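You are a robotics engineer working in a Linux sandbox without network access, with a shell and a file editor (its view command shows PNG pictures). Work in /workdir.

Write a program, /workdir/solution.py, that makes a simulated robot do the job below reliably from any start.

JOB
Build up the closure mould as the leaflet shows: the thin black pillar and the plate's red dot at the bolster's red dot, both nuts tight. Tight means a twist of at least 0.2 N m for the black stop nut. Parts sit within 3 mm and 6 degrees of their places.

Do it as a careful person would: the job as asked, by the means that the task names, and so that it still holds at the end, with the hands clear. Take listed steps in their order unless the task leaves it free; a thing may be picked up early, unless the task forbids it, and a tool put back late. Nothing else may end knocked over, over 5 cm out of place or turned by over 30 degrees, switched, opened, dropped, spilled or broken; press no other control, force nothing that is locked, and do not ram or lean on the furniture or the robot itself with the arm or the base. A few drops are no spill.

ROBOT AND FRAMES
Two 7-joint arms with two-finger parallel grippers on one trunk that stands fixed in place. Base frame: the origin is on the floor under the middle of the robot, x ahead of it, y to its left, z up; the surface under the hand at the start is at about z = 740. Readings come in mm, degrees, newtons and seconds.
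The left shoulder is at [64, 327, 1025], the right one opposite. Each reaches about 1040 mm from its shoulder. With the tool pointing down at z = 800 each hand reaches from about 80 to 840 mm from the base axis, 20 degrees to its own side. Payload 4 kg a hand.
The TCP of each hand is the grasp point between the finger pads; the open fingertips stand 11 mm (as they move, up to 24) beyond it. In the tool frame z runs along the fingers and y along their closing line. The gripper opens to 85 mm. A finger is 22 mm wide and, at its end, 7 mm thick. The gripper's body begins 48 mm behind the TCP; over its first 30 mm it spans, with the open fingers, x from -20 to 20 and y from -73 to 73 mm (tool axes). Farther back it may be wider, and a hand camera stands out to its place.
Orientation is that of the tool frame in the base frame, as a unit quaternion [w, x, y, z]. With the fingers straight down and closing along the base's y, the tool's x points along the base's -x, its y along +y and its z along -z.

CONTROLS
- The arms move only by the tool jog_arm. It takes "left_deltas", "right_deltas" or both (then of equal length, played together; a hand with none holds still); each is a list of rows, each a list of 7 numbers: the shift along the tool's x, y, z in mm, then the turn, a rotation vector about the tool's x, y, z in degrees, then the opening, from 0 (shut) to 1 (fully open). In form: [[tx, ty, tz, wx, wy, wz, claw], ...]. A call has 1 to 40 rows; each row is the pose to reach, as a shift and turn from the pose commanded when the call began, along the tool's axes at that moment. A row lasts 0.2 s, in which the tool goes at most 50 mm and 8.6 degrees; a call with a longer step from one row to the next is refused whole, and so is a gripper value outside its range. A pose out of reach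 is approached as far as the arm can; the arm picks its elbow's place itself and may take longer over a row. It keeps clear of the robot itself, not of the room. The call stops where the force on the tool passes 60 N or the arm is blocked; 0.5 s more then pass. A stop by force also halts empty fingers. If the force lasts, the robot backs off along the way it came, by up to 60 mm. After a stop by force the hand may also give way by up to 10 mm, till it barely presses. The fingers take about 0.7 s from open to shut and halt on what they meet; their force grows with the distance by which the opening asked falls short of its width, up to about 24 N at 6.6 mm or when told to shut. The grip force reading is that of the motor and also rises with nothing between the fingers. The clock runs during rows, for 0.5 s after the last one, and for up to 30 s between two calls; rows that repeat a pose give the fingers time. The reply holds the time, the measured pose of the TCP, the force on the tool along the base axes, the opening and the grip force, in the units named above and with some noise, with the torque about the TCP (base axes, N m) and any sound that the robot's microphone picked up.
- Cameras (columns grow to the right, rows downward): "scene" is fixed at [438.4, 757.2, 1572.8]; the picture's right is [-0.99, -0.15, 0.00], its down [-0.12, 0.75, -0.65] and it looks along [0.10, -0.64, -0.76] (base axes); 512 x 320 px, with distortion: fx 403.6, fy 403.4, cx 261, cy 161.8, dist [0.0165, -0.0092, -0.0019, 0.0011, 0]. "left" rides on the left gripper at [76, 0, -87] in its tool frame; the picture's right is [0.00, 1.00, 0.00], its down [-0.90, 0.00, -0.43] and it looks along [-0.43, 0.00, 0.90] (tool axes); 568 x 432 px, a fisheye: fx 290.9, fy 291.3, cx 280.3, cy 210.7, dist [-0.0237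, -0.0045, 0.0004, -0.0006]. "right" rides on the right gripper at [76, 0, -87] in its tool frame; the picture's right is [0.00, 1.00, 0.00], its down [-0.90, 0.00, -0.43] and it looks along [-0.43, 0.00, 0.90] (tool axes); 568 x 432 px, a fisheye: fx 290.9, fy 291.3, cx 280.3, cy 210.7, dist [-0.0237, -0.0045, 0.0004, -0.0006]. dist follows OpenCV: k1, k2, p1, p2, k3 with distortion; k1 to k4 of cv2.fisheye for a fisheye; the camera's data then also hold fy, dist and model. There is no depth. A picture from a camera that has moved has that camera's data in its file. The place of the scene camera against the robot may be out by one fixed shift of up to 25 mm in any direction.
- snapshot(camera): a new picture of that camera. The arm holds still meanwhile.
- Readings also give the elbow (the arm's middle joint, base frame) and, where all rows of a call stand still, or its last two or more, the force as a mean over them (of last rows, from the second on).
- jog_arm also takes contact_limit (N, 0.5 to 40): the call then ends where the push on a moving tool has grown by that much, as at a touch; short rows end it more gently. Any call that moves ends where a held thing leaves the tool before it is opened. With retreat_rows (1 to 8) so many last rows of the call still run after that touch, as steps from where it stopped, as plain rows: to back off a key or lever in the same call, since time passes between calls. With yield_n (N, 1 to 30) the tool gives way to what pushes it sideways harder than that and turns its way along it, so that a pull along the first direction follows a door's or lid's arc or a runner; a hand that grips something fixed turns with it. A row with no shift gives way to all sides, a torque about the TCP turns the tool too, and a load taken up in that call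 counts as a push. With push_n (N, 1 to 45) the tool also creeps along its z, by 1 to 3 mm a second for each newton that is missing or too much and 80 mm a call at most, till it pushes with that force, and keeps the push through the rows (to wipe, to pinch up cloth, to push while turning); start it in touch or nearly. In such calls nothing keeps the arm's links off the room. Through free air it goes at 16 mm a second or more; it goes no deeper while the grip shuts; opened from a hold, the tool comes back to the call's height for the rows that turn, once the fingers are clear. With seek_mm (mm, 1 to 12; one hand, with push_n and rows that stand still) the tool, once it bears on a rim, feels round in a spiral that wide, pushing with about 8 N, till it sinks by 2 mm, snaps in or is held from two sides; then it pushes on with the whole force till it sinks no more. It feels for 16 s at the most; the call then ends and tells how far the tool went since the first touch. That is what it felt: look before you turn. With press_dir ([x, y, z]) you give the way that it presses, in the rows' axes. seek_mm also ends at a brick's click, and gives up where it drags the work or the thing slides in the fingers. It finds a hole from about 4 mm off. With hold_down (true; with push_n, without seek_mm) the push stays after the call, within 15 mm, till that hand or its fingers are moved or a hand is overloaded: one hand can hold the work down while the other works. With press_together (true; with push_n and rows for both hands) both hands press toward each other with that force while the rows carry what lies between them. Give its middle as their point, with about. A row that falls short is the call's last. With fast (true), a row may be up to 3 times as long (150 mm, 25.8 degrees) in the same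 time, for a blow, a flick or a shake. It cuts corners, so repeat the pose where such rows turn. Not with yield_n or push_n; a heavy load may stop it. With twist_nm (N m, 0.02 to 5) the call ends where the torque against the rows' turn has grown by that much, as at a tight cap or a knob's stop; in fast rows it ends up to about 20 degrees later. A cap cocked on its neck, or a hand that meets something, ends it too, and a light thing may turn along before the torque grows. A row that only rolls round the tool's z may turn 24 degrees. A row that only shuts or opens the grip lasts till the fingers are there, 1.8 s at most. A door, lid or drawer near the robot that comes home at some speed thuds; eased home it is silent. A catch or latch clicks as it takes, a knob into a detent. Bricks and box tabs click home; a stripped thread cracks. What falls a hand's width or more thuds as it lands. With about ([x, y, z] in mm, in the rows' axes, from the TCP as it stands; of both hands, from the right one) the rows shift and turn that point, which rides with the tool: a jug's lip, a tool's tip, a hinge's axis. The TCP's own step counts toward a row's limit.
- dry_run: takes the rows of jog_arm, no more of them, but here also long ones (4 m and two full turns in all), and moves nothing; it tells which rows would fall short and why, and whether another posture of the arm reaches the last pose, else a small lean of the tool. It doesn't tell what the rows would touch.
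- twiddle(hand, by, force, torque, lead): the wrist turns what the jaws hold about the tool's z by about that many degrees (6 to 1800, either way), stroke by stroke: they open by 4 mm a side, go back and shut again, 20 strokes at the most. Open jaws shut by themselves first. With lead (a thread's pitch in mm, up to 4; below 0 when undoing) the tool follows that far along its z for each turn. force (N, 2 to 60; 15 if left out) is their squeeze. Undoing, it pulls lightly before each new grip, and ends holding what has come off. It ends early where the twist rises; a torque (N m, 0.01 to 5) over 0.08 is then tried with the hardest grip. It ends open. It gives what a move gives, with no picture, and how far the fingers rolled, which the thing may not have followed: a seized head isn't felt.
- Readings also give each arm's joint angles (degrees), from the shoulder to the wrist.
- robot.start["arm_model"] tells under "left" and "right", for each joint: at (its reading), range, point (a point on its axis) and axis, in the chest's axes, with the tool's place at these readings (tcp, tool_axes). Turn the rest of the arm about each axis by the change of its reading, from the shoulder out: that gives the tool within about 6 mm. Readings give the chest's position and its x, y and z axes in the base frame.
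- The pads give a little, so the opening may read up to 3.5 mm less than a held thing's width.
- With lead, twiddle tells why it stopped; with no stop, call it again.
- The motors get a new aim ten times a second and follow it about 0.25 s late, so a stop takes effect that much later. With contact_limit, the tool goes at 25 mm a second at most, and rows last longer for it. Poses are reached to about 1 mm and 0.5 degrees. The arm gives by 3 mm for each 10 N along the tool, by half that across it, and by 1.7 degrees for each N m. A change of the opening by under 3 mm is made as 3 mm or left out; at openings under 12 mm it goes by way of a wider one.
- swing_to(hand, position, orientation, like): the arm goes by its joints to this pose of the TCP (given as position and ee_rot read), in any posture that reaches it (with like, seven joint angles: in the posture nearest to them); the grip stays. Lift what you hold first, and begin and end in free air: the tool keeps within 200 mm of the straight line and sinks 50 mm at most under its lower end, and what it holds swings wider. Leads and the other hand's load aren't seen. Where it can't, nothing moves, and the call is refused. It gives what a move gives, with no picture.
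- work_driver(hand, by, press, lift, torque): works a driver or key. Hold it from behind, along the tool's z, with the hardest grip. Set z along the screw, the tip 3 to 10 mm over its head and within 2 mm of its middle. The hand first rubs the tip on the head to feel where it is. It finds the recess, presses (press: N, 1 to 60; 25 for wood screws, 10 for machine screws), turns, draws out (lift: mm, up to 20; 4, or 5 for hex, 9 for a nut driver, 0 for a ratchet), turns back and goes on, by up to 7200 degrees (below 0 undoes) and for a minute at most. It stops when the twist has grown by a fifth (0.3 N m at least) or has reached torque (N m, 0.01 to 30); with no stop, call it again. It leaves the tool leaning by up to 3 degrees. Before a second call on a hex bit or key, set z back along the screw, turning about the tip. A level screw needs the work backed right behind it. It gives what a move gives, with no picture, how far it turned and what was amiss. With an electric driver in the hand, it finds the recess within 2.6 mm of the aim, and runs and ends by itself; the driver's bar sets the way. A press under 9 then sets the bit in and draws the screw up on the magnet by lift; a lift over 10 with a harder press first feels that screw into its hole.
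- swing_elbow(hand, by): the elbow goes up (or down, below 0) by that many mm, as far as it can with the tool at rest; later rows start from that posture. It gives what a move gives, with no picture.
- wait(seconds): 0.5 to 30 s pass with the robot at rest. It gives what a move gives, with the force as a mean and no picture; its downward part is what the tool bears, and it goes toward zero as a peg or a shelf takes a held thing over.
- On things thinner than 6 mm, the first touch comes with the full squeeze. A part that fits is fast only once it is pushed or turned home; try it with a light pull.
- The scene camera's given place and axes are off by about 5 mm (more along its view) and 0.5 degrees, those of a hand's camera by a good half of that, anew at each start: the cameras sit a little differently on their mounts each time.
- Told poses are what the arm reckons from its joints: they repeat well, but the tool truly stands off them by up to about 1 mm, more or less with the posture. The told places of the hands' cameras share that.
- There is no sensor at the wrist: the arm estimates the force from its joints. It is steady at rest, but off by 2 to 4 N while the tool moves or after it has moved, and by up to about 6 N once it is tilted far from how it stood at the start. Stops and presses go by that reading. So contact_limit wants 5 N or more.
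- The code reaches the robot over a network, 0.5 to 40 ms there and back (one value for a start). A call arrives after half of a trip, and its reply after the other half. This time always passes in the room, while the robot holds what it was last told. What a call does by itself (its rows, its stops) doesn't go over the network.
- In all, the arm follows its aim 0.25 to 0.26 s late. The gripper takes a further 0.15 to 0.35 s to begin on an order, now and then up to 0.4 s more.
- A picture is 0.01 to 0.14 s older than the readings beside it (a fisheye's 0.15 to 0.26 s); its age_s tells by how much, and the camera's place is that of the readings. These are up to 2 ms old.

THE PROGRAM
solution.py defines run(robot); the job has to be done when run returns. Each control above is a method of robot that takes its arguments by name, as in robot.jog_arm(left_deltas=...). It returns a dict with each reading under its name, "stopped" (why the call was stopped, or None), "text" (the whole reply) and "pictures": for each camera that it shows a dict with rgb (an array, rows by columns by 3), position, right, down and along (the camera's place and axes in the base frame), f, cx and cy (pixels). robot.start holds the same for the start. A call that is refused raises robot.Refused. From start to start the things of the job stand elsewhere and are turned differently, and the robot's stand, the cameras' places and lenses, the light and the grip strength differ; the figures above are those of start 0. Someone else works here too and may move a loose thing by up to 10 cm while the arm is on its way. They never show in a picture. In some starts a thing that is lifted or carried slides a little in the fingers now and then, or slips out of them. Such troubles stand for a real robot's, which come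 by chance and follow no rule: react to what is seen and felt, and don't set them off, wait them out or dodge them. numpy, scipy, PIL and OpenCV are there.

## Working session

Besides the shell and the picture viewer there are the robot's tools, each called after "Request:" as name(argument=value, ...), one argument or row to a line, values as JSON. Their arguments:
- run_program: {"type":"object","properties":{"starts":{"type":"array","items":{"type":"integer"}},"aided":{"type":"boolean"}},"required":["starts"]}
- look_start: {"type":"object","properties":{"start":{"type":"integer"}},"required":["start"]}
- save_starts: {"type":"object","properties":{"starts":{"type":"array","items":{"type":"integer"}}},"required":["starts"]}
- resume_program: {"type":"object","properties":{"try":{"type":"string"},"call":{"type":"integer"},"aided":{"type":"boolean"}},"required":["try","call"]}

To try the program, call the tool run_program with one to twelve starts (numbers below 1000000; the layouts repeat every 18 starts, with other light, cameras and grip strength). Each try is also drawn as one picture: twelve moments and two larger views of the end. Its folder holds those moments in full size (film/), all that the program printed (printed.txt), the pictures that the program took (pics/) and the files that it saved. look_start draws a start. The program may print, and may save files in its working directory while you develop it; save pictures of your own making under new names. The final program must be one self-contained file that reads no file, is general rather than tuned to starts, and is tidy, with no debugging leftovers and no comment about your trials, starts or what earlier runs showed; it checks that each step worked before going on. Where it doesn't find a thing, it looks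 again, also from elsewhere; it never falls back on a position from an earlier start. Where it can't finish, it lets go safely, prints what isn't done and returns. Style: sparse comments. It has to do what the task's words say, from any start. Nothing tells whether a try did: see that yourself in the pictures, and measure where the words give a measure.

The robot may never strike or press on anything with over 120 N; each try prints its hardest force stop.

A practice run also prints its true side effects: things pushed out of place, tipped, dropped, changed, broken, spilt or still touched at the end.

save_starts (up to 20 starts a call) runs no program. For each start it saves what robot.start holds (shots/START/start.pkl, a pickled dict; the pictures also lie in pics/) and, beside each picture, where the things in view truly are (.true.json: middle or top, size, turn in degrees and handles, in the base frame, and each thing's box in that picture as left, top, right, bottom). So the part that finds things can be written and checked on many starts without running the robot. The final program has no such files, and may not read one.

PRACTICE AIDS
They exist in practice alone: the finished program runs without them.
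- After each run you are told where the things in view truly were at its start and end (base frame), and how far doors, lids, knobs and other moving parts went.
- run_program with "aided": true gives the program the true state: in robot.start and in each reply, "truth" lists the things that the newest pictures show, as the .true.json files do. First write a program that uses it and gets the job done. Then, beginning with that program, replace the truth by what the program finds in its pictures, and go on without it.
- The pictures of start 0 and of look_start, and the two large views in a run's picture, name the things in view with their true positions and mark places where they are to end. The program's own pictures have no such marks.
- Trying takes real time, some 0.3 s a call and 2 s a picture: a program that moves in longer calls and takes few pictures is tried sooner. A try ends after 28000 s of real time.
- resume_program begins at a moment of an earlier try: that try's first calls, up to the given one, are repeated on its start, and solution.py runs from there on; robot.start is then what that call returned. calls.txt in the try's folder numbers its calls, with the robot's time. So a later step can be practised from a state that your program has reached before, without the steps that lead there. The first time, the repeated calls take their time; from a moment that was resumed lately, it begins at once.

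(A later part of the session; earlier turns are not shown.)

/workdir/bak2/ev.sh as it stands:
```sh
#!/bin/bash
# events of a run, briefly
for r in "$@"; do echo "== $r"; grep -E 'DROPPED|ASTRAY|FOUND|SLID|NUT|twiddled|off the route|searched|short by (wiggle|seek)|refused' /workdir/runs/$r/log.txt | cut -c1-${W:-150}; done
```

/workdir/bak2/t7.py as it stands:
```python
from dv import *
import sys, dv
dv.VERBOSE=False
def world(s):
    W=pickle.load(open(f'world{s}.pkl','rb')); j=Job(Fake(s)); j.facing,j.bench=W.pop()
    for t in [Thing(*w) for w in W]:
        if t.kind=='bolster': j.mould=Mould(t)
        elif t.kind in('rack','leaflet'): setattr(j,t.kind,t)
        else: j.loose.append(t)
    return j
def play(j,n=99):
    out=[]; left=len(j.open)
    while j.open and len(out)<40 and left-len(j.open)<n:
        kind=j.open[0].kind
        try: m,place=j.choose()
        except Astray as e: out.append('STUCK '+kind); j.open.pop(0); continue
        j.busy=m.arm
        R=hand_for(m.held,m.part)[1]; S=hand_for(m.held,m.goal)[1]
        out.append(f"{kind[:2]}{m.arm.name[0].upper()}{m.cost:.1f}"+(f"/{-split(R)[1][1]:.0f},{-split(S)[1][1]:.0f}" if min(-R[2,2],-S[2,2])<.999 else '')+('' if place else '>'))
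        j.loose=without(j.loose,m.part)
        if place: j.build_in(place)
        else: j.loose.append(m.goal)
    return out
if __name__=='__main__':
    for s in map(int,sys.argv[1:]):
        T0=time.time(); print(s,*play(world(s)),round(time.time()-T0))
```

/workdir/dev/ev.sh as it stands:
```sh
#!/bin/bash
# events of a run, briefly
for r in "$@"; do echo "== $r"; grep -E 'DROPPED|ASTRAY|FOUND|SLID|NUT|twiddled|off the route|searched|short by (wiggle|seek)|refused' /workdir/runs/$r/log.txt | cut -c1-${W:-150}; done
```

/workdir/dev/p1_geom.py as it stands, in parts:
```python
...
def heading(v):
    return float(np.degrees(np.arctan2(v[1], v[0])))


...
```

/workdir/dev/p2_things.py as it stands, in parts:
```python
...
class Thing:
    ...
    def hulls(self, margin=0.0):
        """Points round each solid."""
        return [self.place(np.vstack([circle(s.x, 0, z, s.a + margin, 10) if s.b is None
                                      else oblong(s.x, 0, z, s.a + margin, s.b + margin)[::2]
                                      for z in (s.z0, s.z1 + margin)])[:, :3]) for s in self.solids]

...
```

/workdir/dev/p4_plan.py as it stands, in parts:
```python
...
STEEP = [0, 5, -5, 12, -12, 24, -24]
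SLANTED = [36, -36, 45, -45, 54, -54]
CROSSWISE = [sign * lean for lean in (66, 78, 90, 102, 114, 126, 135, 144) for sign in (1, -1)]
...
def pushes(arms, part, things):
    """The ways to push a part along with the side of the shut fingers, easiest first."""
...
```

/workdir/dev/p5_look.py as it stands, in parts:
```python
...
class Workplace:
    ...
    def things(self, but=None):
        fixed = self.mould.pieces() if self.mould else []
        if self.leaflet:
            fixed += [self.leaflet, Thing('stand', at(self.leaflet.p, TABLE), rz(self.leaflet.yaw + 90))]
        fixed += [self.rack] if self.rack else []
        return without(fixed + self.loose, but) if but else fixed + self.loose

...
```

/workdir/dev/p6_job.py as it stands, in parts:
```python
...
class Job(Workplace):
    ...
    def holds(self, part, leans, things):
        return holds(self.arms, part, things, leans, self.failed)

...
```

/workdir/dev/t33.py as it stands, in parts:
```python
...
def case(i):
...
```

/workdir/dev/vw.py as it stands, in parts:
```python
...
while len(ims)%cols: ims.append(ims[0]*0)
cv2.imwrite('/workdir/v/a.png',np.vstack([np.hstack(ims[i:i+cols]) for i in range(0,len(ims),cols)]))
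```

```bash
cd /workdir/dev; W=130 ./ev.sh $(cd ../runs; ls -d 018_*) | grep -E '==|DROPPED|FOUND|NUT|off the|slip, at' | cut -c1-125; n=$(grep -n 'DROPPED nut' ../runs/018_start94/log.txt | cut -d: -f1); sed -n "$((n-32)),$((n+3))p" ../runs/018_start94/log.txt | cut -c1-220; cat mc.txt
```

```text
== 018_start102
== 018_start103
[44 129s] DROPPED core [660.64 287.18 870.57]
[61 163s]   FOUND core [722.08 441.93 752.51] 93.0 true err [ 0.1 -1.1 -0.5]
[127 297s] DROPPED core [675.68 344.12 805.4 ]
[136 310s]   FOUND core [670.9  280.78 752.65] 93.0 true err [ 0.9 -0.2 -0.4]
[394 986s]   twiddled [590.6  -0.2 872.5] 42.0 it turns too hard, or the strokes slip, at about 0.29 N m [ 17.2  56.5 -37.3  
[433 1229s]   twiddled [ 589.8 -160.   872.5] 42.0 it turns too hard, or the strokes slip, at about 0.29 N m [ 18.9  42.1   2
== 018_start104
[59 161s] DROPPED core [559.7  105.36 895.43]
[76 200s]   FOUND core [658.15 351.45 752.54] 93.0 true err [-1.8 -0.6 -0.5]
[358 927s]   twiddled [540.1  99.6 873.1] 42.1 it turns too hard, or the strokes slip, at about 0.33 N m [  50.9   55.    23.
[401 1172s]   twiddled [538.9 -60.  872.3] 42.1 it turns too hard, or the strokes slip, at about 0.34 N m [ 23.3  56.  -38.9 
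== 018_start105
[88 219s] DROPPED core [655.91 133.62 892.69]
[97 232s]   FOUND core [646.67 231.61 752.69] 93.0 true err [-2.3 -0.4 -0.3]
[116 279s] DROPPED core [724.41 508.2  814.91]
[125 291s]   FOUND core [724.04 509.43 776.37] 0.0 true err [-1.   0.4  0.4]
== 018_start83
[333 852s] DROPPED nut [676.27 -98.61 788.35]
[343 872s]   FOUND nut [ 676.7  -133.02  753.79] 90.0 true err 
[350 894s] DROPPED nut [ 676.01 -134.82  803.99]
[359 909s]   FOUND nut [ 640.94 -163.41  753.69] 90.0 true err 
== 018_start90
[203 418s]   FOUND spring [ 697.33 -167.69  751.67] 0.0 true err [ 0.3  0.3 -0.3]
== 018_start92
[237 498s] DROPPED plate [ 754.12 -308.39  811.41]
== 018_start94
[72 182s] DROPPED core [740.16 401.28 817.63]
[81 194s]   FOUND core [741.28 400.63 776.18] 0.0 true err [ 1.3 -0.4  0.2]
[332 850s]   twiddled [539.7  99.8 873. ] 42.0 it turns too hard, or the strokes slip, at about 0.32 N m [  52.2   55.8   27.
[351 896s] DROPPED nut [ 526.38 -194.36  795.36]
== 018_start95
[307 821s]   twiddled [539.9  99.7 873.4] 42.0 it turns too hard, or the strokes slip, at about 0.31 N m [ 39.5  54.7  -5.7  
[345 1062s]   twiddled [540.6 -60.6 873.2] 42.0 it turns too hard, or the strokes slip, at about 0.33 N m [34.7 50.9 -9.8 60.
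== 018_start96
[354 1467s]   twiddled [589.9 -10.  873.6] 42.0 it turns too hard, or the strokes slip, at about 0.34 N m [ 30.5  50.4  -0.9 
== 018_start98
== 018_start99
[334 673s] DROPPED nut [692.07 551.04 805.08]
[343 685s]   FOUND nut [654.44 610.6  756.98] 180.0 true err 
[375 762s] DROPPED nut [650.07 594.44 799.47]
[384 775s]   FOUND nut [660.02 592.02 753.77] 90.0 true err 
[329 760s]     mv r 26  to [539.5 100.6 873.3] err [-0.3  0.3  0. ] [-0.  -0.3 -0. ] F [-1.1 -1.9 -2.4] w 41.7 q [ 34  56 -22  51  19  75  61] 
[330 824s]   text twiddle fingers rolled: 900.0 | strokes: 6
[330 824s]   twiddled [540.1 100.1 870.5] 42.0 None [  48.    54.4   15.8   53.   -13.2   73.6 -103.6]
[331 830s]     mv r 26  to [539.5 100.6 873.3] err [-0.1 -0.3 -0.1] [-0.  -0.3 -0. ] F [-0.9 -3.7 -0.4] w 42.0 q [ 34  56 -22  51  19  75  60] 
[332 850s]   text twiddle fingers rolled: 200.0 | strokes: 3 | stopped: it turns too hard, or the strokes slip, at about 0.32 N m
[332 850s]   twiddled [539.7  99.8 873. ] 42.0 it turns too hard, or the strokes slip, at about 0.32 N m [  52.2   55.8   27.8   52.2  -23.2   76.6 -158.2]
[333 852s]     mv r 6  to [539.7  99.8 928. ] err [-0.1  0.2 -0.9] [ 0. -0. -0.] F [ 0.5 -1.5 -0.7] w 42.0 q [  52   54   28   46  -22   84 -160] 
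[334 852s]   seat nut [-80.    0.   86.7] -1.5:0.88 -0.8:0.84 False true err 
[334 852s]   route [ 0.   70.    1.28 54.04]
[335 859s]     mv r 26  to [ 306.7 -682.2 1080. ] err [-0.6 -0.1 -0.7] [ 0.1 -0.1 -0.2] F [-0.3 -2.1 -1.5] w 42.0 q [-29  18  37  82 -11  84  11] 
[335 859s]   route [  0.   150.     1.05 204.96]
[336 864s]     mv l 20  to [420.8 174.3 959. ] err [-0.4  0.2  0.9] [-0.2 -0.2 -0. ] F [-0.3  0.8  2.6] w 85.2 q [ 91  22  64 115   5  46 -73] 
[337 864s]   route [  0.     0.     0.7  205.63]
[338 866s]     mv l 9  to [578.1 146.1 983. ] err [-0.1  0.   1.1] [ 0.  -0.1  0.2] F [ 1.  -0.7  0.6] w 85.2 q [ 40  39  41  69 -25  80 -42] 
[339 866s]   route [  0.     0.     0.   112.54]
[340 870s]     mv l 15  to [578.1  52.8 983. ] err [ 0.3  0.1 -0.2] [0.  0.1 0.1] F [ 0.6  0.9 -0.3] w 85.2 q [ 38  42  21  58 -14  82  20] 
[341 870s]   route [  0.     0.     0.37 104.78]
[342 873s]     mv l 12  to [443.1   4.  954.5] err [-0.1  0.2 -0. ] [-0.  -0.1 -0.3] F [-0.5 -0.2  1.8] w 85.2 q [106  34  68 116  -4  21 -47] 
[343 873s]   seat nut [-80.    0.   86.7] -0.9:0.83 -0.5:0.83 True true err 
[343 873s] BUILT nut [-80.    0.   86.7]
[343 873s] MOVE nut left [472.49 371.36 753.91] tilt 90.0 to [ 527. -197.  740.] 0.0 cost 3.2 final False swing None pick 72.54 [-0. 45.  0.] put -0.06 [ -0. -45.   0.]
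[343 873s]   route [ 0.    0.    0.26 71.78]
[344 880s]     mv l 19  to [487.1 417.7 842.7] err [-0.6  0.2 -0.3] [ 0.1 -0.   0. ] F [-2.  -2.2  2.6] w 58.5 q [-12  58  38  79 -49 100 -12] 
[345 880s]   seen nut [-0.59 -1.47  0.04] 0.93 true err 
[346 882s]     mv l 6  to [478.5 391.  812.7] err [-0.  -0.3 -0.4] [ 0.1 -0.   0. ] F [-0.3  0.2  3.3] w 47.3 q [ -9  60  38  84 -52  95 -10] 
[347 885s]     mv l 10 {'contact_limit': 9} to [478.5 391.  767.9] err [0.1 0.3 0.3] [ 0.1 -0.   0. ] F [-0.8  0.9  3.6] w 47.3 q [-10  64  36  84 -53  92  -8] 
[348 886s]     mv l 2  to [478.6 391.1 768. ] err [0.  0.2 0.3] [ 0.1 -0.   0. ] F [-0.8  0.8  3.7] w 28.1 q [-10  64  36  84 -53  92  -8] 
[349 888s]     mv l 6  to [478.6 391.1 818.1] err [0.1 0.1 0.5] [ 0.1 -0.1  0.2] F [-2.   1.2 -2.1] w 28.1 q [ -9  59  38  84 -51  95 -10] 
[349 888s]   route [120.     0.     0.    46.45]
[349 888s]   lowered [813 813 813 813 813 813 837 877 909 917 917 917 917 917 917 917 917 917 885 845 813] from 939
[350 894s]     mv l 31  to [ 512.7 -197.   824.3] err [-0.5  2.6 -6.4] [-0.1  0.4  0.5] F [0.1 0.  0.5] w 0.0 q [ 93  68  57  79 -18  30 -58] stopped in row 28 (left hand): the held thing left the tool; the commanded pos
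[351 896s]   text wait heard: thud, thud
[351 896s] DROPPED nut [ 526.38 -194.36  795.36]
[352 897s]     mv l 6  to [ 512.2 -194.4  867.9] err [-0.2  0.4  0.2] [ 0. -0. -0.] F [-1.2  0.7 -1.2] w 0.0 q [ 94  63  58  78 -16  34 -56] 
[352 897s] ASTRAY the nut slipped out of the fingers
[352 897s]   route [ 25.   150.     1.31  52.04]
31 w1 pillar t90 (799,214) far748 gap0 push39/0:9.3 stand5.8 in0.3 14s
213 w15 nut t90 (827,70) far810 gap45 STUCK 4s
260 w2 thin pillar t90 (783,67) far769 gap18 STUCK 11s
277 w13 ring t180 (682,-14) far697 gap8 STUCK 32s
283 w1 ring t180 (760,-93) far739 gap34 push39/90:9.1 lay4.0 stand3.3 in1.2 35s
286 w4 ring t180 (636,-53) far639 gap12 push65/90:6.3 lay4.8 stand3.5 in1.2 50s
285 of 288 [  0  20 124 142   2]
```

```bash
cd /workdir/dev; export OMP_NUM_THREADS=1 OPENBLAS_NUM_THREADS=1; cat > t53.py <<'E'
from t33 import *
def plot(j,t,name):
    im=np.full((500,700,3),255,np.uint8)
    f=lambda p:np.column_stack([350-(p[:,1]-j.mould.p[1])*.9,250-(p[:,0]-j.mould.p[0]-50)*.9]).astype(np.int32)
    for o in j.things():
        for h in o.hulls(): cv2.polylines(im,[cv2.convexHull(f(h))],True,(0,0,255) if o is t else (0,0,0),1)
    cv2.putText(im,name,(5,20),0,.6,(0,0,0)); return im
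ims=[]
for i in map(int,sys.argv[1:]):
    j,t,g=case(i); th=j.things(t); P=pushes(j.arms,t,th)
    print(i,t.kind,t.middle,heading(t.R[:,2]),'holds',len(j.holds(t,STEEP+SLANTED+CROSSWISE,th)),'pushes',len(P),sorted({(round(heading(p.shift)),round(np.linalg.norm(p.shift))) for p in P})[-12:])
    ims.append(plot(j,t,str(i)))
ims+=[ims[0]*0]*(len(ims)%2)
cv2.imwrite('/workdir/v/a.png',np.vstack([np.hstack(ims[k:k+2]) for k in range(0,len(ims),2)]))
E
python t53.py 213 260 277
```

```text
213 nut [827.25  69.5  753.8 ] 17.91606300394097 holds 0 pushes 1 [(-132, 39)]
260 thin pillar [783.11  67.38 747.  ] 86.21815797876016 holds 0 pushes 9 [(-124, 39), (-109, 39), (-94, 39), (-94, 52), (-94, 65), (-79, 39)]
277 ring [681.89 -14.31 748.  ] -156.91159249193925 holds 0 pushes 0 []
```

View /workdir/v/a.png

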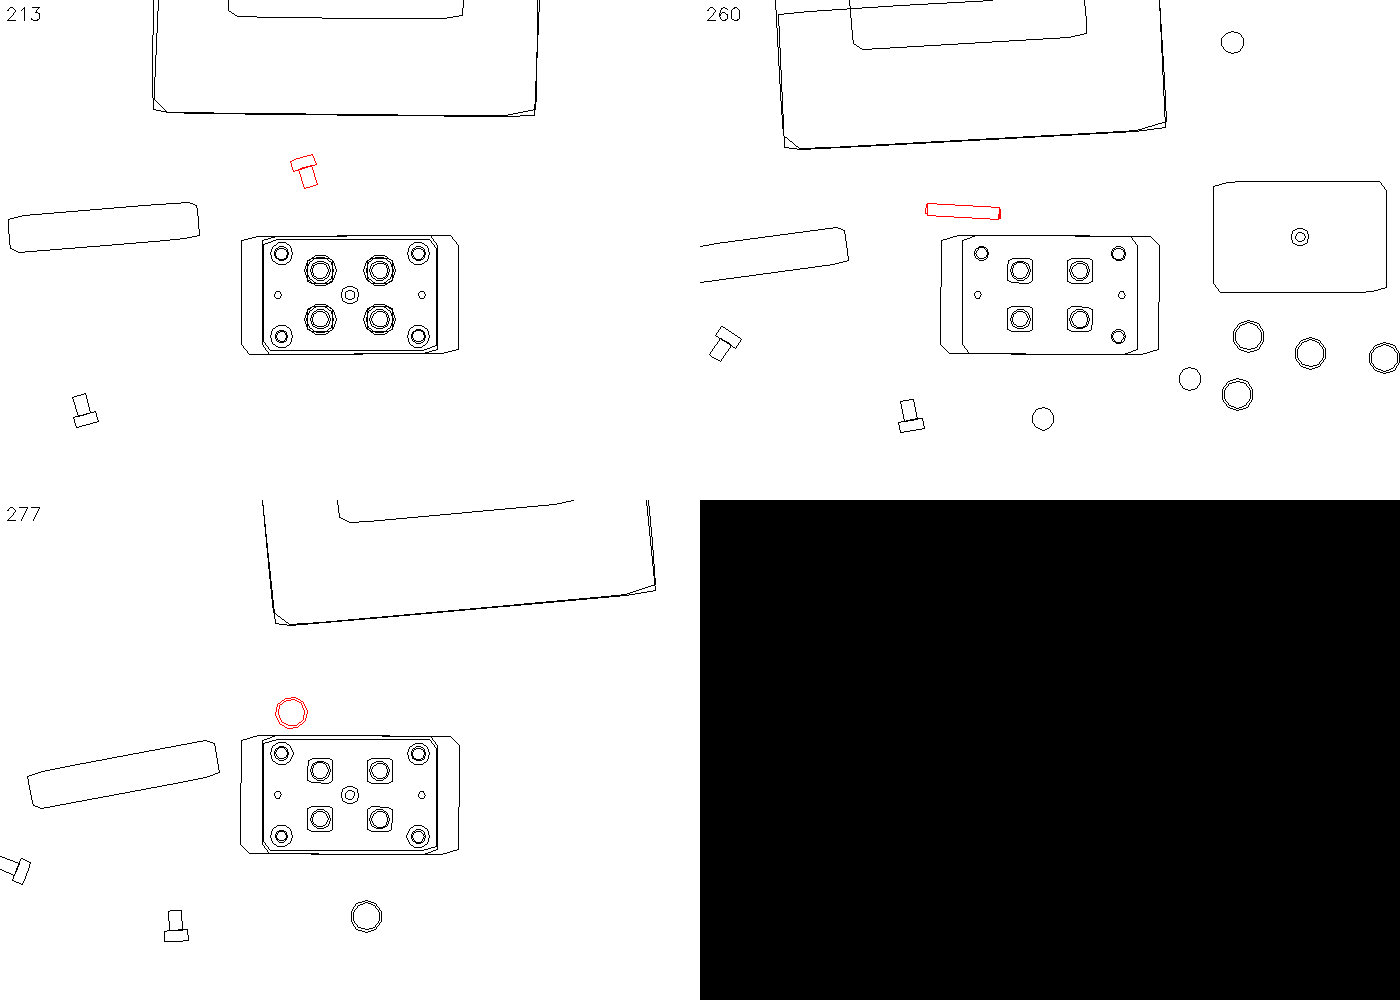

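```bash
cd /workdir/dev; ls; wc -l p*.py; cat p6_job.py
```

```text
bak1
base.py
build.py
cal004.npy
cal004b.npy
cases.pkl
dv.py
ef.py
ev.sh
ex1.py
ex2.py
ex3.py
ex4.py
ex5.py
ex6.py
log.py
m004.npy
m1.py
m2.py
m3.py
m4.py
mc.txt
mkcases.py
o1.txt
o2.txt
old2_p2b.py
old2_p4.py
old3_p4.py
old_p1.py
old_p2.py
old_p3.py
old_p4.py
p1_geom.py
p2_things.py
p2b_hunt.py
p3_arm.py
p4_plan.py
p5_look.py
p6_job.py
t1.py
t10.py
t11.py
t12.py
t13.py
t14.py
t15.py
t16.py
t17.py
t18.py
t19.py
t2.py
t20.py
t21.py
t22.py
t23.py
t24.py
t25.py
t26.py
t27.py
t28.py
t3.py
t30.py
t31.py
t32.py
t33.py
t34.py
t35.py
t36.py
t4.py
t40.py
t41.py
t42.py
t43.py
t44.py
t45.py
t46.py
t47.py
t48.py
t49.py
t5.py
t50.py
t51.py
t52.py
t53.py
t6.py
t7.py
t8.py
t9.py
tune.py
util.py
vw.py
world0.pkl
world1.pkl
world10.pkl
world11.pkl
world12.pkl
world13.pkl
world14.pkl
world15.pkl
world16.pkl
world17.pkl
world18.pkl
world19.pkl
world2.pkl
world20.pkl
world21.pkl
world3.pkl
world4.pkl
world5.pkl
world6.pkl
world7.pkl
world8.pkl
world9.pkl
  199 p1_geom.py
  356 p2_things.py
  183 p2b_hunt.py
  197 p3_arm.py
  152 p4_plan.py
  349 p5_look.py
  440 p6_job.py
 1876 total


# ---------------------------------------------------------------- the job

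PITCH = 1.25
TIGHT, TWIST = 0.2, 0.35
SLIDE = 6.3
LIFTING_REACH = {'plate': 865, 'core': 890}


class Job(Workplace):
    def __init__(self, robot):
        super().__init__(robot)
        self.robot = robot
        self.failed, self.hemmed = [], []

    # ------------------------------------------------------------ choosing the next move

    def free_spots(self, part):
        near, _, right, left = self.bench
        pts = grid(near + 70, near + 330, right + 90, left - 90, TABLE, 15).reshape(-1, 3) @ rz(self.facing).T
        room = np.min([t.distance(pts) for t in self.things(part)], 0) - part.size
        cost = np.linalg.norm(pts - self.mould.p, axis=1) + 0.3 * np.linalg.norm(pts - part.p, axis=1)
        spots = []
        for k in np.argsort(cost - 4 * np.minimum(room, 70)):
            if room[k] > 18 and len(spots) < 24 and all(apart(pts[k], s) > 60 for s in spots):
                spots.append(pts[k, :2])
        return spots

    def holds(self, part, leans, things):
        return holds(self.arms, part, things, leans, self.failed)

    def detour(self, part, goal, leans):
        """A first move to a place on the bench from which the part can be stood up and built in."""
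        things, spots = self.things(part), self.free_spots(part)
        stands = (pose_on_table(part.kind, *xy, goal.yaw) for xy in spots)
        stands = ((s, then.cost) for s in stands if (then := plan(self.holds(s, leans, things), goal, things)))
        stands = list(itertools.islice(stands, 10))

        def stand_up(thing, places):
            options = self.holds(thing, STEEP + SLANTED, things)
            if thing.upright and not options:
                options = holds(self.arms, thing, things, range(-27, 28, 3), self.failed, step=5)[:40]
            moves = [(m.cost + rest, m) for s, rest in places if (m := plan(options, s, things))]
            return min(moves, key=lambda m: m[0], default=(np.inf, None))

        cost, move = stand_up(part, stands)
        if part.upright or cost < 7 or part.kind not in LYING:
            return move
        options = self.holds(part, SLANTED + CROSSWISE, things)
        if not options and 70 < part.tilt < 110:
            options = awkward_holds(self.arms, part, things, self.failed)
        layings = []
        for xy, yaw in itertools.product(spots, range(0, 360, 30)):
            lying = pose_on_table(part.kind, *xy, yaw, LYING[part.kind])
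            if len(layings) < 6 and (first := plan(options, lying, things)):
                then = stand_up(lying, sorted(stands, key=lambda s: apart(s[0].p, xy))[:2])[0]
                layings += [(first.cost + then, first)] if then < min(cost - 0.5, 8) else []
        return min(layings, key=lambda m: m[0], default=(0, move))[1]

    def push_for(self, part):
        """A push that brings a part to where the fingers get round it."""
        things, (near, _, right, left) = self.things(part), self.bench
        best, tried = None, 0
        for push in pushes(self.arms, part, things):
            x, y, _ = push.part.middle @ rz(self.facing)
            if x < near + 50 or not right + 50 < y < left - 50 or any(apart(push.start, p) < 10 for p, _ in self.failed):
                continue
            if tried > 60 or best and push.cost > best.cost:
                break
            tried, options = tried + 1, self.holds(push.part, STEEP + SLANTED + CROSSWISE, things)
            if options and (not best or push.cost + options[0].cost < best.cost):
                best = push._replace(cost=push.cost + options[0].cost)
        return best

    def hemmed_in(self, part):
        """Whether a part lies so near the mould that it will be hard to take when its turn comes."""
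        earlier = itertools.takewhile(lambda place: place.kind != part.kind, self.open)
        things = self.things(part) + [place.out_of(self.mould.p, self.mould.R) for place in earlier]
        now, then = (min((hold.cost for hold in self.holds(part, STEEP + SLANTED + CROSSWISE, t)), default=99)
                     for t in (self.things(part), things))
        return then > now + 2

    def choose(self):
        """The next move, and the place in the mould if it ends there."""
        while self.hemmed:
            part = self.hemmed.pop()
            goal = next(place for place in self.open if place.kind == part.kind).out_of(self.mould.p, self.mould.R)
            if move := self.detour(part, goal, STEEP):
                return move, None
        kind, places = self.open[0].kind, self.due()
        parts = sorted((t for t in self.loose if t.kind == kind), key=lambda t: (not t.upright, apart(t.p, self.mould.p)))
        for part in parts:
            if self.mould.distance(at(part.middle, TABLE + 20)) < 5:
                parts = [part]
                places.sort(key=lambda place: apart(self.mould.place(place.p), part.middle))
                break
        for place, leans in itertools.product(places, [[0]] if kind == 'nut' else [STEEP, STEEP + SLANTED]):
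            goal = place.out_of(self.mould.p, self.mould.R)
            moves = [plan(self.holds(part, leans, self.things(part)), goal, self.things(part)) for part in parts]
            if any(moves):
                return min(filter(None, moves), key=lambda m: m.cost + 0.3 * (m.arm is not self.busy)), place
            for part in parts:
                if move := self.detour(part, goal, leans):
                    return move, None
        for part in parts:
            if push := self.push_for(part):
                return push, None
        self.reject(parts[0], 'there is no way to take the %s to its place')

    def reject(self, part, why):
        self.loose = without(self.loose, part)
        self.doubted.append(part)
        raise Astray(why % part.kind, part.middle, part.yaw)

    # ------------------------------------------------------------ taking and putting down

    def locate(self, part, view):
        """The part as a close view shows it, at its place or moved from there."""
        others = self.things(part)
        seen = refine(part, [view], others, 3.0)
        log('  seen', part.kind, seen.middle - part.middle, seen.share, 'true err', dev_true(seen))
        look, (x, y, _) = part.kind if part.upright else 'lying ' + part.kind, part.middle
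        if seen.share < 0.42 and look in LOOKS and part.middle[2] < TABLE + 45:
            for found in search([view], look, (x - 130, x + 130, y - 130, y + 130), 0, others, 2):
                found = refine(found, [view], others, 2.0)
                log('  searched', part.kind, found.middle - part.middle, found.score, found.share)
                if found.score + 0.7 * found.share > 0.9 and found.share > seen.share - 0.1:
                    return found
        if not seen.sure:
            self.reject(part, 'the %s is not where it was')
        return seen

    def hover(self, move, p, R):
        """A place over the grasp from which the part is in sight, and the opening to have there."""
        top, things = move.part.skin()[:, 2].max(), self.things()
        options = []
        for opening, z in itertools.product((min(move.opening + 18, 85), move.opening), np.arange(75, 140, 5) + top):
            q = at(p - 0.5 * (z - p[2]) * R[:, 2], z)
            merit = min(hand_gaps(opening, q, R, things).min(), 22) - 50 * max(move.arm.strain(q, R) - 1, 0)
            options.append((merit, q, opening))
        return max(options, key=lambda o: o[0])[1:]

    def pick(self, move):
        """Looks at the part from close by and takes hold of it; False if the move has to be planned anew."""
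        arm, part, swing = move.arm, move.part, move.swing or 0
        if not arm.mount.any():
            self.calibrate(arm, part)
        p, R = hand_for(move.held, part.swung(swing))
        above, arm.opening = self.hover(move, p, R)
        self.travel(arm, above, R)
        seen = self.locate(part, arm.snap())
        dev_note('seen', seen)
        if seen.tilt < 4:
            seen = seen.moved(seen.middle - seen.height / 2 * UP, rz(seen.yaw))
        self.loose = without(self.loose, part) + [seen]
        if apart(seen.middle, part.middle) > 12 or np.linalg.norm(turn_of(part.R.T @ seen.R)) > 15:
            return False
        p, R = hand_for(move.held, seen.swung(swing))
        wider = min(move.opening + 8, 85)
        arm.opening = wider if hand_gaps(wider, p, R, self.things(seen))[1:].min(initial=99) > 6 else move.opening
        arm.settle(at(p, above[2] - 30), R)
        reached = arm.go((p, R), step=5.0, contact_limit=9)
        if reached:
            arm.grip(0.0)
        if reached and (abs(arm.width - PARTS[part.kind].width + 0.5) < 3.3 if move.swing is None else arm.width > 10):
            held = move.held.out_of(p, R).into(arm.p, arm.R)
            arm.take(held.moved(held.p - held.middle * [0, 1, 0], held.R))
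            self.loose = without(self.loose, seen)
            return True
        overturned = seen.kind == 'ring' and seen.upright and abs(arm.width - 29.7) < 2
        if reached:
            arm.grip(move.opening)
        arm.go((at(arm.p, above[2]), R))
        if overturned:
            self.loose[-1] = seen.flipped()
            return False
        self.failed.append((p, R))
        self.reject(seen, 'the fingers did not close on the %s' if reached else 'the way down to the %s is not free')

    def lift(self, arm):
        """Lifts the load; what is too heavy for the stretched arm is first drawn nearer along the bench."""
        (p, R), things = arm.aim, self.things()
        excess = apart(p, arm.shoulder) - LIFTING_REACH.get(arm.held.kind, np.inf)
        if excess > 0:
            ends = [p + excess * (1 + abs(a) / 130) * rz(heading(arm.shoulder - p) + a)[:, 0] for a in (0, 20, -20, 40, -40)]
            end = max(ends, key=lambda q: min(gaps(carried(arm.body(), q, R), things)[1:].min(), 10))
            arm.go((end, R), step=5.0, contact_limit=15)
        arm.rise(50, step=10.0, rest=0)

    def shove(self, push):
        arm = push.arm
        arm.opening = 0.0
        self.travel(arm, push.start + 80 * UP, push.axes)
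        if arm.go((push.start, push.axes), step=5.0, contact_limit=7):
            arm.go((push.start + push.shift, push.axes), step=5.0, contact_limit=12)
            arm.go((arm.p - 4 * unit(push.shift), push.axes))
        else:
            self.failed.append((push.start, push.axes))
        arm.rise(80, step=12.0)
        self.loose = without(self.loose, push.part.moved(push.part.p - push.shift, push.part.R), 10)
        raise Astray('the %s had to be pushed clear' % push.part.kind, push.part.middle, push.part.yaw)

    def inspect_load(self, arm, view):
        """Measures how the part sits in the fingers; True if it has slid."""
        load, half, tip = arm.load(), arm.width / 2 + 7.5, tip_length(arm.width)
        fingers = [Thing('finger', [0, y, tip - 60]).out_of(arm.p, arm.R) for y in (-half, half)]
        axes = np.column_stack([unit(np.cross(arm.R[:, 1], load.R[:, 2])), arm.R[:, 1], load.R[:, 2]])
        pivot = arm.p + (tip - PARTS[load.kind].hold) * arm.R[:, 2], axes
        spin = 2 * (load.kind in SYMMETRY)
        # One picture tells little along the line of sight, so the freer guesses have to fit much better.
        guesses = [(0.0, load, [0.6, 0.4, 0.5, 0.3, 0.3, spin]),
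                   (0.13, load.moved(load.p - 4.5 * UP, load.R), [0.3, 0.4, 2, 0.3, 0.3, spin]),
                   (0.33, load, [1, 0.4, 4, 0.3, 7, 2 * spin])]
        fits = [(fit(guess, [view], slack, pivot, fingers, masked=False)[0], doubt) for doubt, guess, slack in guesses]
        seen = max(fits, key=lambda f: f[0].share - f[1])[0]
        slid = np.linalg.norm(seen.p - load.p) > 2.5 or angle(seen.R[:, 2], load.R[:, 2]) > 3
        log('  in hand', load.kind, *[x for t, _ in fits for x in (np.round((t.middle - load.middle) @ axes, 1), np.round(turn_of(t.R @ load.R.T) @ axes, 1)[1:], t.share, '*' * (t is seen))], 'SLID' * bool(slid), 'true err', dev_true(seen))
        dev_note('hand', load, seen)
        if seen.share < 0.3:
            return False
        arm.held = seen.into(arm.p, arm.R)
        return slid

    def carry(self, arm, goal, height):
        """Brings the load to a height over goal; returns the picture that it was last checked in."""
        for _ in range(3):
            p, R = hand_for(arm.held, goal)
            self.travel(arm, p + height * UP, R)
            view = arm.snap()
            if not self.inspect_load(arm, view):
                break
        return view

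    def release(self, arm, rise):
        part, arm.held = arm.load(), None
        arm.grip(PARTS[part.kind].width + 8)
        arm.rise(rise, step=15.0, rest=2)
        return part

    def set_down(self, arm, goal):
        self.carry(arm, goal, 45)
        p, R = hand_for(arm.held, goal)
        arm.go((p + 11 * UP, R), step=5.0, contact_limit=9)
        for limit in (5, 8):
            if arm.p[2] > p[2] + 2.5:
                arm.go((p - 7 * UP, R), step=1.3, contact_limit=limit)
        log('  set down', arm.p - p)
        return goal.moved(at(self.release(arm, 55).p, goal.p[2]), goal.R)

    def put_aside(self, arm):
        """Frees the hand by putting its load on the bench; returns where that is."""
        load, things = arm.load(), self.things()
        poses = [(0, 0)] + [(yaw, LYING[load.kind]) for yaw in range(0, 360, 30) if load.kind in LYING]
        for (yaw, tilt), xy in itertools.product(poses, self.free_spots(load)):
            goal = pose_on_table(load.kind, *xy, yaw if tilt else load.yaw, tilt)
            if move := plan([Hold(0, arm, load, arm.held)], goal, things):
                return self.set_down(arm, move.goal)
        arm.go((at(arm.p, TABLE), arm.R), step=4.0, contact_limit=6)
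        return self.release(arm, 70)

    # ------------------------------------------------------------ building in

    def line_up(self, arm, seat):
        """Brings the load just over its seat, by a picture that shows both; returns the seat in the base frame."""
        entry, mould = PARTS[seat.kind].entry, self.sightings.get(arm, self.mould)
        view = self.carry(arm, seat.out_of(mould.p, mould.R), entry + 24)
        mould = fit(mould, [view], [1, 1, 0.5, 0, 0, 0.3], others=[arm.load()])[0]
        log('  mould', mould.p - self.mould.p, mould.yaw - self.mould.yaw, mould.share)
        dev_note('mould', mould)
        goal = seat.out_of(mould.p, mould.R)
        p, R = hand_for(arm.held, goal)
        if hand_gaps(round(arm.width), p, R, self.things()).min() < -1.5 or goal.kind == 'nut' and R[2, 2] > -0.998:
            raise Astray('the %s sits askew in the fingers' % goal.kind, goal.p)
        arm.settle(p + (entry + 5) * UP, R)
        return goal

    def feel_in(self, arm, goal):
        """Lowers the part to goal, working it in if it catches; returns how far it stays short."""
        p, R = hand_for(arm.held, goal)
        push = PARTS[goal.kind].push
        for manner in ('straight', 'wiggle', 'seek'):
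            here, down = arm.aim[0], (-UP @ arm.aim[1]).tolist()
            if manner == 'wiggle':
                base, twist = at(goal.p, arm.load().p[2]), 0.5 if goal.kind == 'plate' else 2
                poses = [goal.moved(base + 0.8 * rz(60 * k)[:, 0], rz(twist * np.sin(1.4 * k)) @ goal.R) for k in range(10)]
                arm.jog([hand_for(arm.held, pose) for pose in poses] + [(at(p, here[2]), R)], push_n=push, press_dir=down)
            elif manner == 'seek':
                arm.jog([arm.aim] * 3, push_n=push, seek_mm=4, press_dir=down)
            if arm.load().p[2] > goal.p[2] + 2.5:
                arm.go((at(arm.p if manner == 'seek' else p, p[2] - 6), R), step=3.0, contact_limit=push)
            short = arm.load().p[2] - goal.p[2]
            log('  short by', manner, short)
            if short < (2.5 if manner == 'straight' else SLIDE):
                break
        return short

    def insert(self, arm, seat):
        entry = PARTS[seat.kind].entry
        for _ in range(2):
            goal = self.line_up(arm, seat)
            short = self.feel_in(arm, goal)
            if short < SLIDE:
                self.release(arm, entry + 45)
                return
            arm.rise(entry + 24 - short, step=8.0)
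        raise Astray('the %s does not go in' % seat.kind, goal.p)

    def catches(self, arm):
        """Gives the nut a first turn on its stud; a light pull shows whether the thread has caught."""
        p, R = arm.aim
        arm.jog([(p, R @ rz(a)) for a in range(8, int(min(137, 165 + arm.roll_sign * arm.joints[6])), 8)], push_n=5, twist_nm=0.5)
        low = arm.p[2]
        log('  stroke', arm.p - p, arm.force, arm.stopped)
        arm.rise(7.5, step=1.5, rest=2)
        log('  pull', arm.p[2] - low, arm.force)
        caught = arm.p[2] < low + 1.5
        arm.rise(-4.5 * caught)
        return caught

    def start_nut(self, arm, seat, on_stud):
        for k in range(7):
            if k or not on_stud:
                p, R = hand_for(arm.held, self.line_up(arm, seat))
                arm.go((p + UP + 1.6 * (k > 1) * rz(144 * k)[:, 0], R), step=2.0, contact_limit=6)
                log('  short by', arm.p[2] - p[2])
            if self.catches(arm):
                return
            arm.rise(20, step=5.0)
        raise Astray('the nut does not catch its thread', arm.load().p)

    def tighten(self, arm, spot):
        """Turns the nut down with the TCP at spot; returns the greatest twist that it has taken."""
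        R, twists = tool(heading(spot - arm.shoulder) + 70), []
        for _ in range(8):
            arm.settle(spot, R)
            arm.read(self.robot.twiddle(hand=arm.name, by=900, force=15, torque=TWIST, lead=PITCH))
            log('  twiddled', arm.p, arm.width, arm.stopped, arm.joints)
            if arm.stopped:
                # A weak grip slips on the nut before the twist asked for.
                slip = re.search(r'about ([\d.]+) N m', arm.stopped)
                twists.append(float(slip[1]) if slip else TWIST * ('torque asked' in arm.stopped))
                if twists[-1] > 1.3 * TIGHT or len(twists) == 3:
                    break
        return max(twists, default=0.0)

    def screw_on(self, arm, seat, on_stud):
        stud = self.mould.place(seat.p)
        if not on_stud or arm.load().p[2] > stud[2] + 3:
            self.start_nut(arm, seat, on_stud)
        spot = at(arm.load().p, arm.p[2] + stud[2] + 3 - arm.load().p[2])
        arm.held = None
        arm.grip(PARTS['nut'].width + 14)
        twist = self.tighten(arm, spot)
        arm.rise(55, step=15.0, rest=2)
        if twist < 1.1 * TIGHT:
            raise Astray('the nut did not come tight', stud)

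    def make_move(self):
        kind = self.open[0].kind
        if not any(t.kind == kind for t in self.loose):
            raise Astray('no %s is at hand' % kind, self.mould.p)
        move, place = self.choose()
        arm, kind = move.arm, move.part.kind
        if isinstance(move, Push):
            log('MOVE push', kind, arm.name, move.part.middle, move.shift, move.cost)
            self.shove(move)
        log('MOVE', kind, arm.name, move.part.middle, 'tilt', move.part.tilt, 'to', move.goal.p, move.goal.tilt, 'cost', move.cost, 'final', place is not None, 'swing', move.swing, 'pick', *split(hand_for(move.held, move.part.swung(move.swing or 0))[1]), 'put', *split(hand_for(move.held, move.goal)[1]))
        if not self.pick(move):
            return
        on_stud = place and kind == 'nut' and apart(arm.load().p, move.goal.p) < 8
        if not on_stud:
            self.lift(arm)
        if place is None:
            part = self.set_down(arm, move.goal)
            if move.swing is not None:
                raise Astray('the %s was held awkwardly' % kind, part.middle)
            self.loose.append(part)
            return
        seat = move.goal.into(self.mould.p, self.mould.R)
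        if kind == 'nut':
            self.screw_on(arm, seat, on_stud)
        else:
            self.insert(arm, seat)
        if self.seat(place, [arm.snap()])[1] > 3.5 and self.seat(place, self.look_round(move.goal.p))[1] > 3.5:
            raise Astray('the %s does not show in its place' % kind, move.goal.p)
        self.build_in(place)

    def clear_hands(self):
        """Puts down whatever is held; returns where to look for it."""
        for arm in self.arms:
            if arm.held:
                try:
                    part = self.put_aside(arm)
                    return part.middle, part.yaw
                except Astray as trouble:
                    return trouble.spot, trouble.yaw
        return None

    def work(self):
        for arm in self.arms:
            arm.unfold(*self.parking(arm))
        self.survey()
        self.hemmed = [t for t in self.loose if self.mould.distance(t.middle) < 120 and self.hemmed_in(t)]
        moves = 0
        while self.open:
            left = len(self.open)
            try:
                self.make_move()
            except Astray as trouble:
                print('Looking again: %s.' % trouble)
                log('ASTRAY', trouble)
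                self.recover(*(self.clear_hands() or (trouble.spot, trouble.yaw)))
                if self.open and not any(t.kind == self.open[0].kind for t in self.loose):
                    if not self.doubted:
                        raise Stuck('a %s is not to be found' % self.open[0].kind)
                    self.doubted, moves = [], moves + 5
            moves = moves + 1 if len(self.open) == left else 0
            if moves > 16:
                raise Stuck('a %s cannot be brought into its place' % self.open[0].kind)

    def withdraw(self):
        with contextlib.suppress(Astray, self.robot.Refused):
            self.clear_hands()
            if self.busy:
                self.travel(self.busy, *self.parking(self.busy))


def run(robot):
    robot = Counted(robot)  # dev
    job = Job(robot)
    try:
        job.work()
    except Exception as reason:
        log('FAILED', __import__('traceback').format_exc())
        left = collections.Counter(place.kind for place in job.open)
        print('Stopped: %s. Not built in: %s.' % (reason, ', '.join('%d %s' % (n, kind) for kind, n in left.items())))
    else:
        print('The mould is built up and both nuts are tight.')
    job.withdraw()
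```

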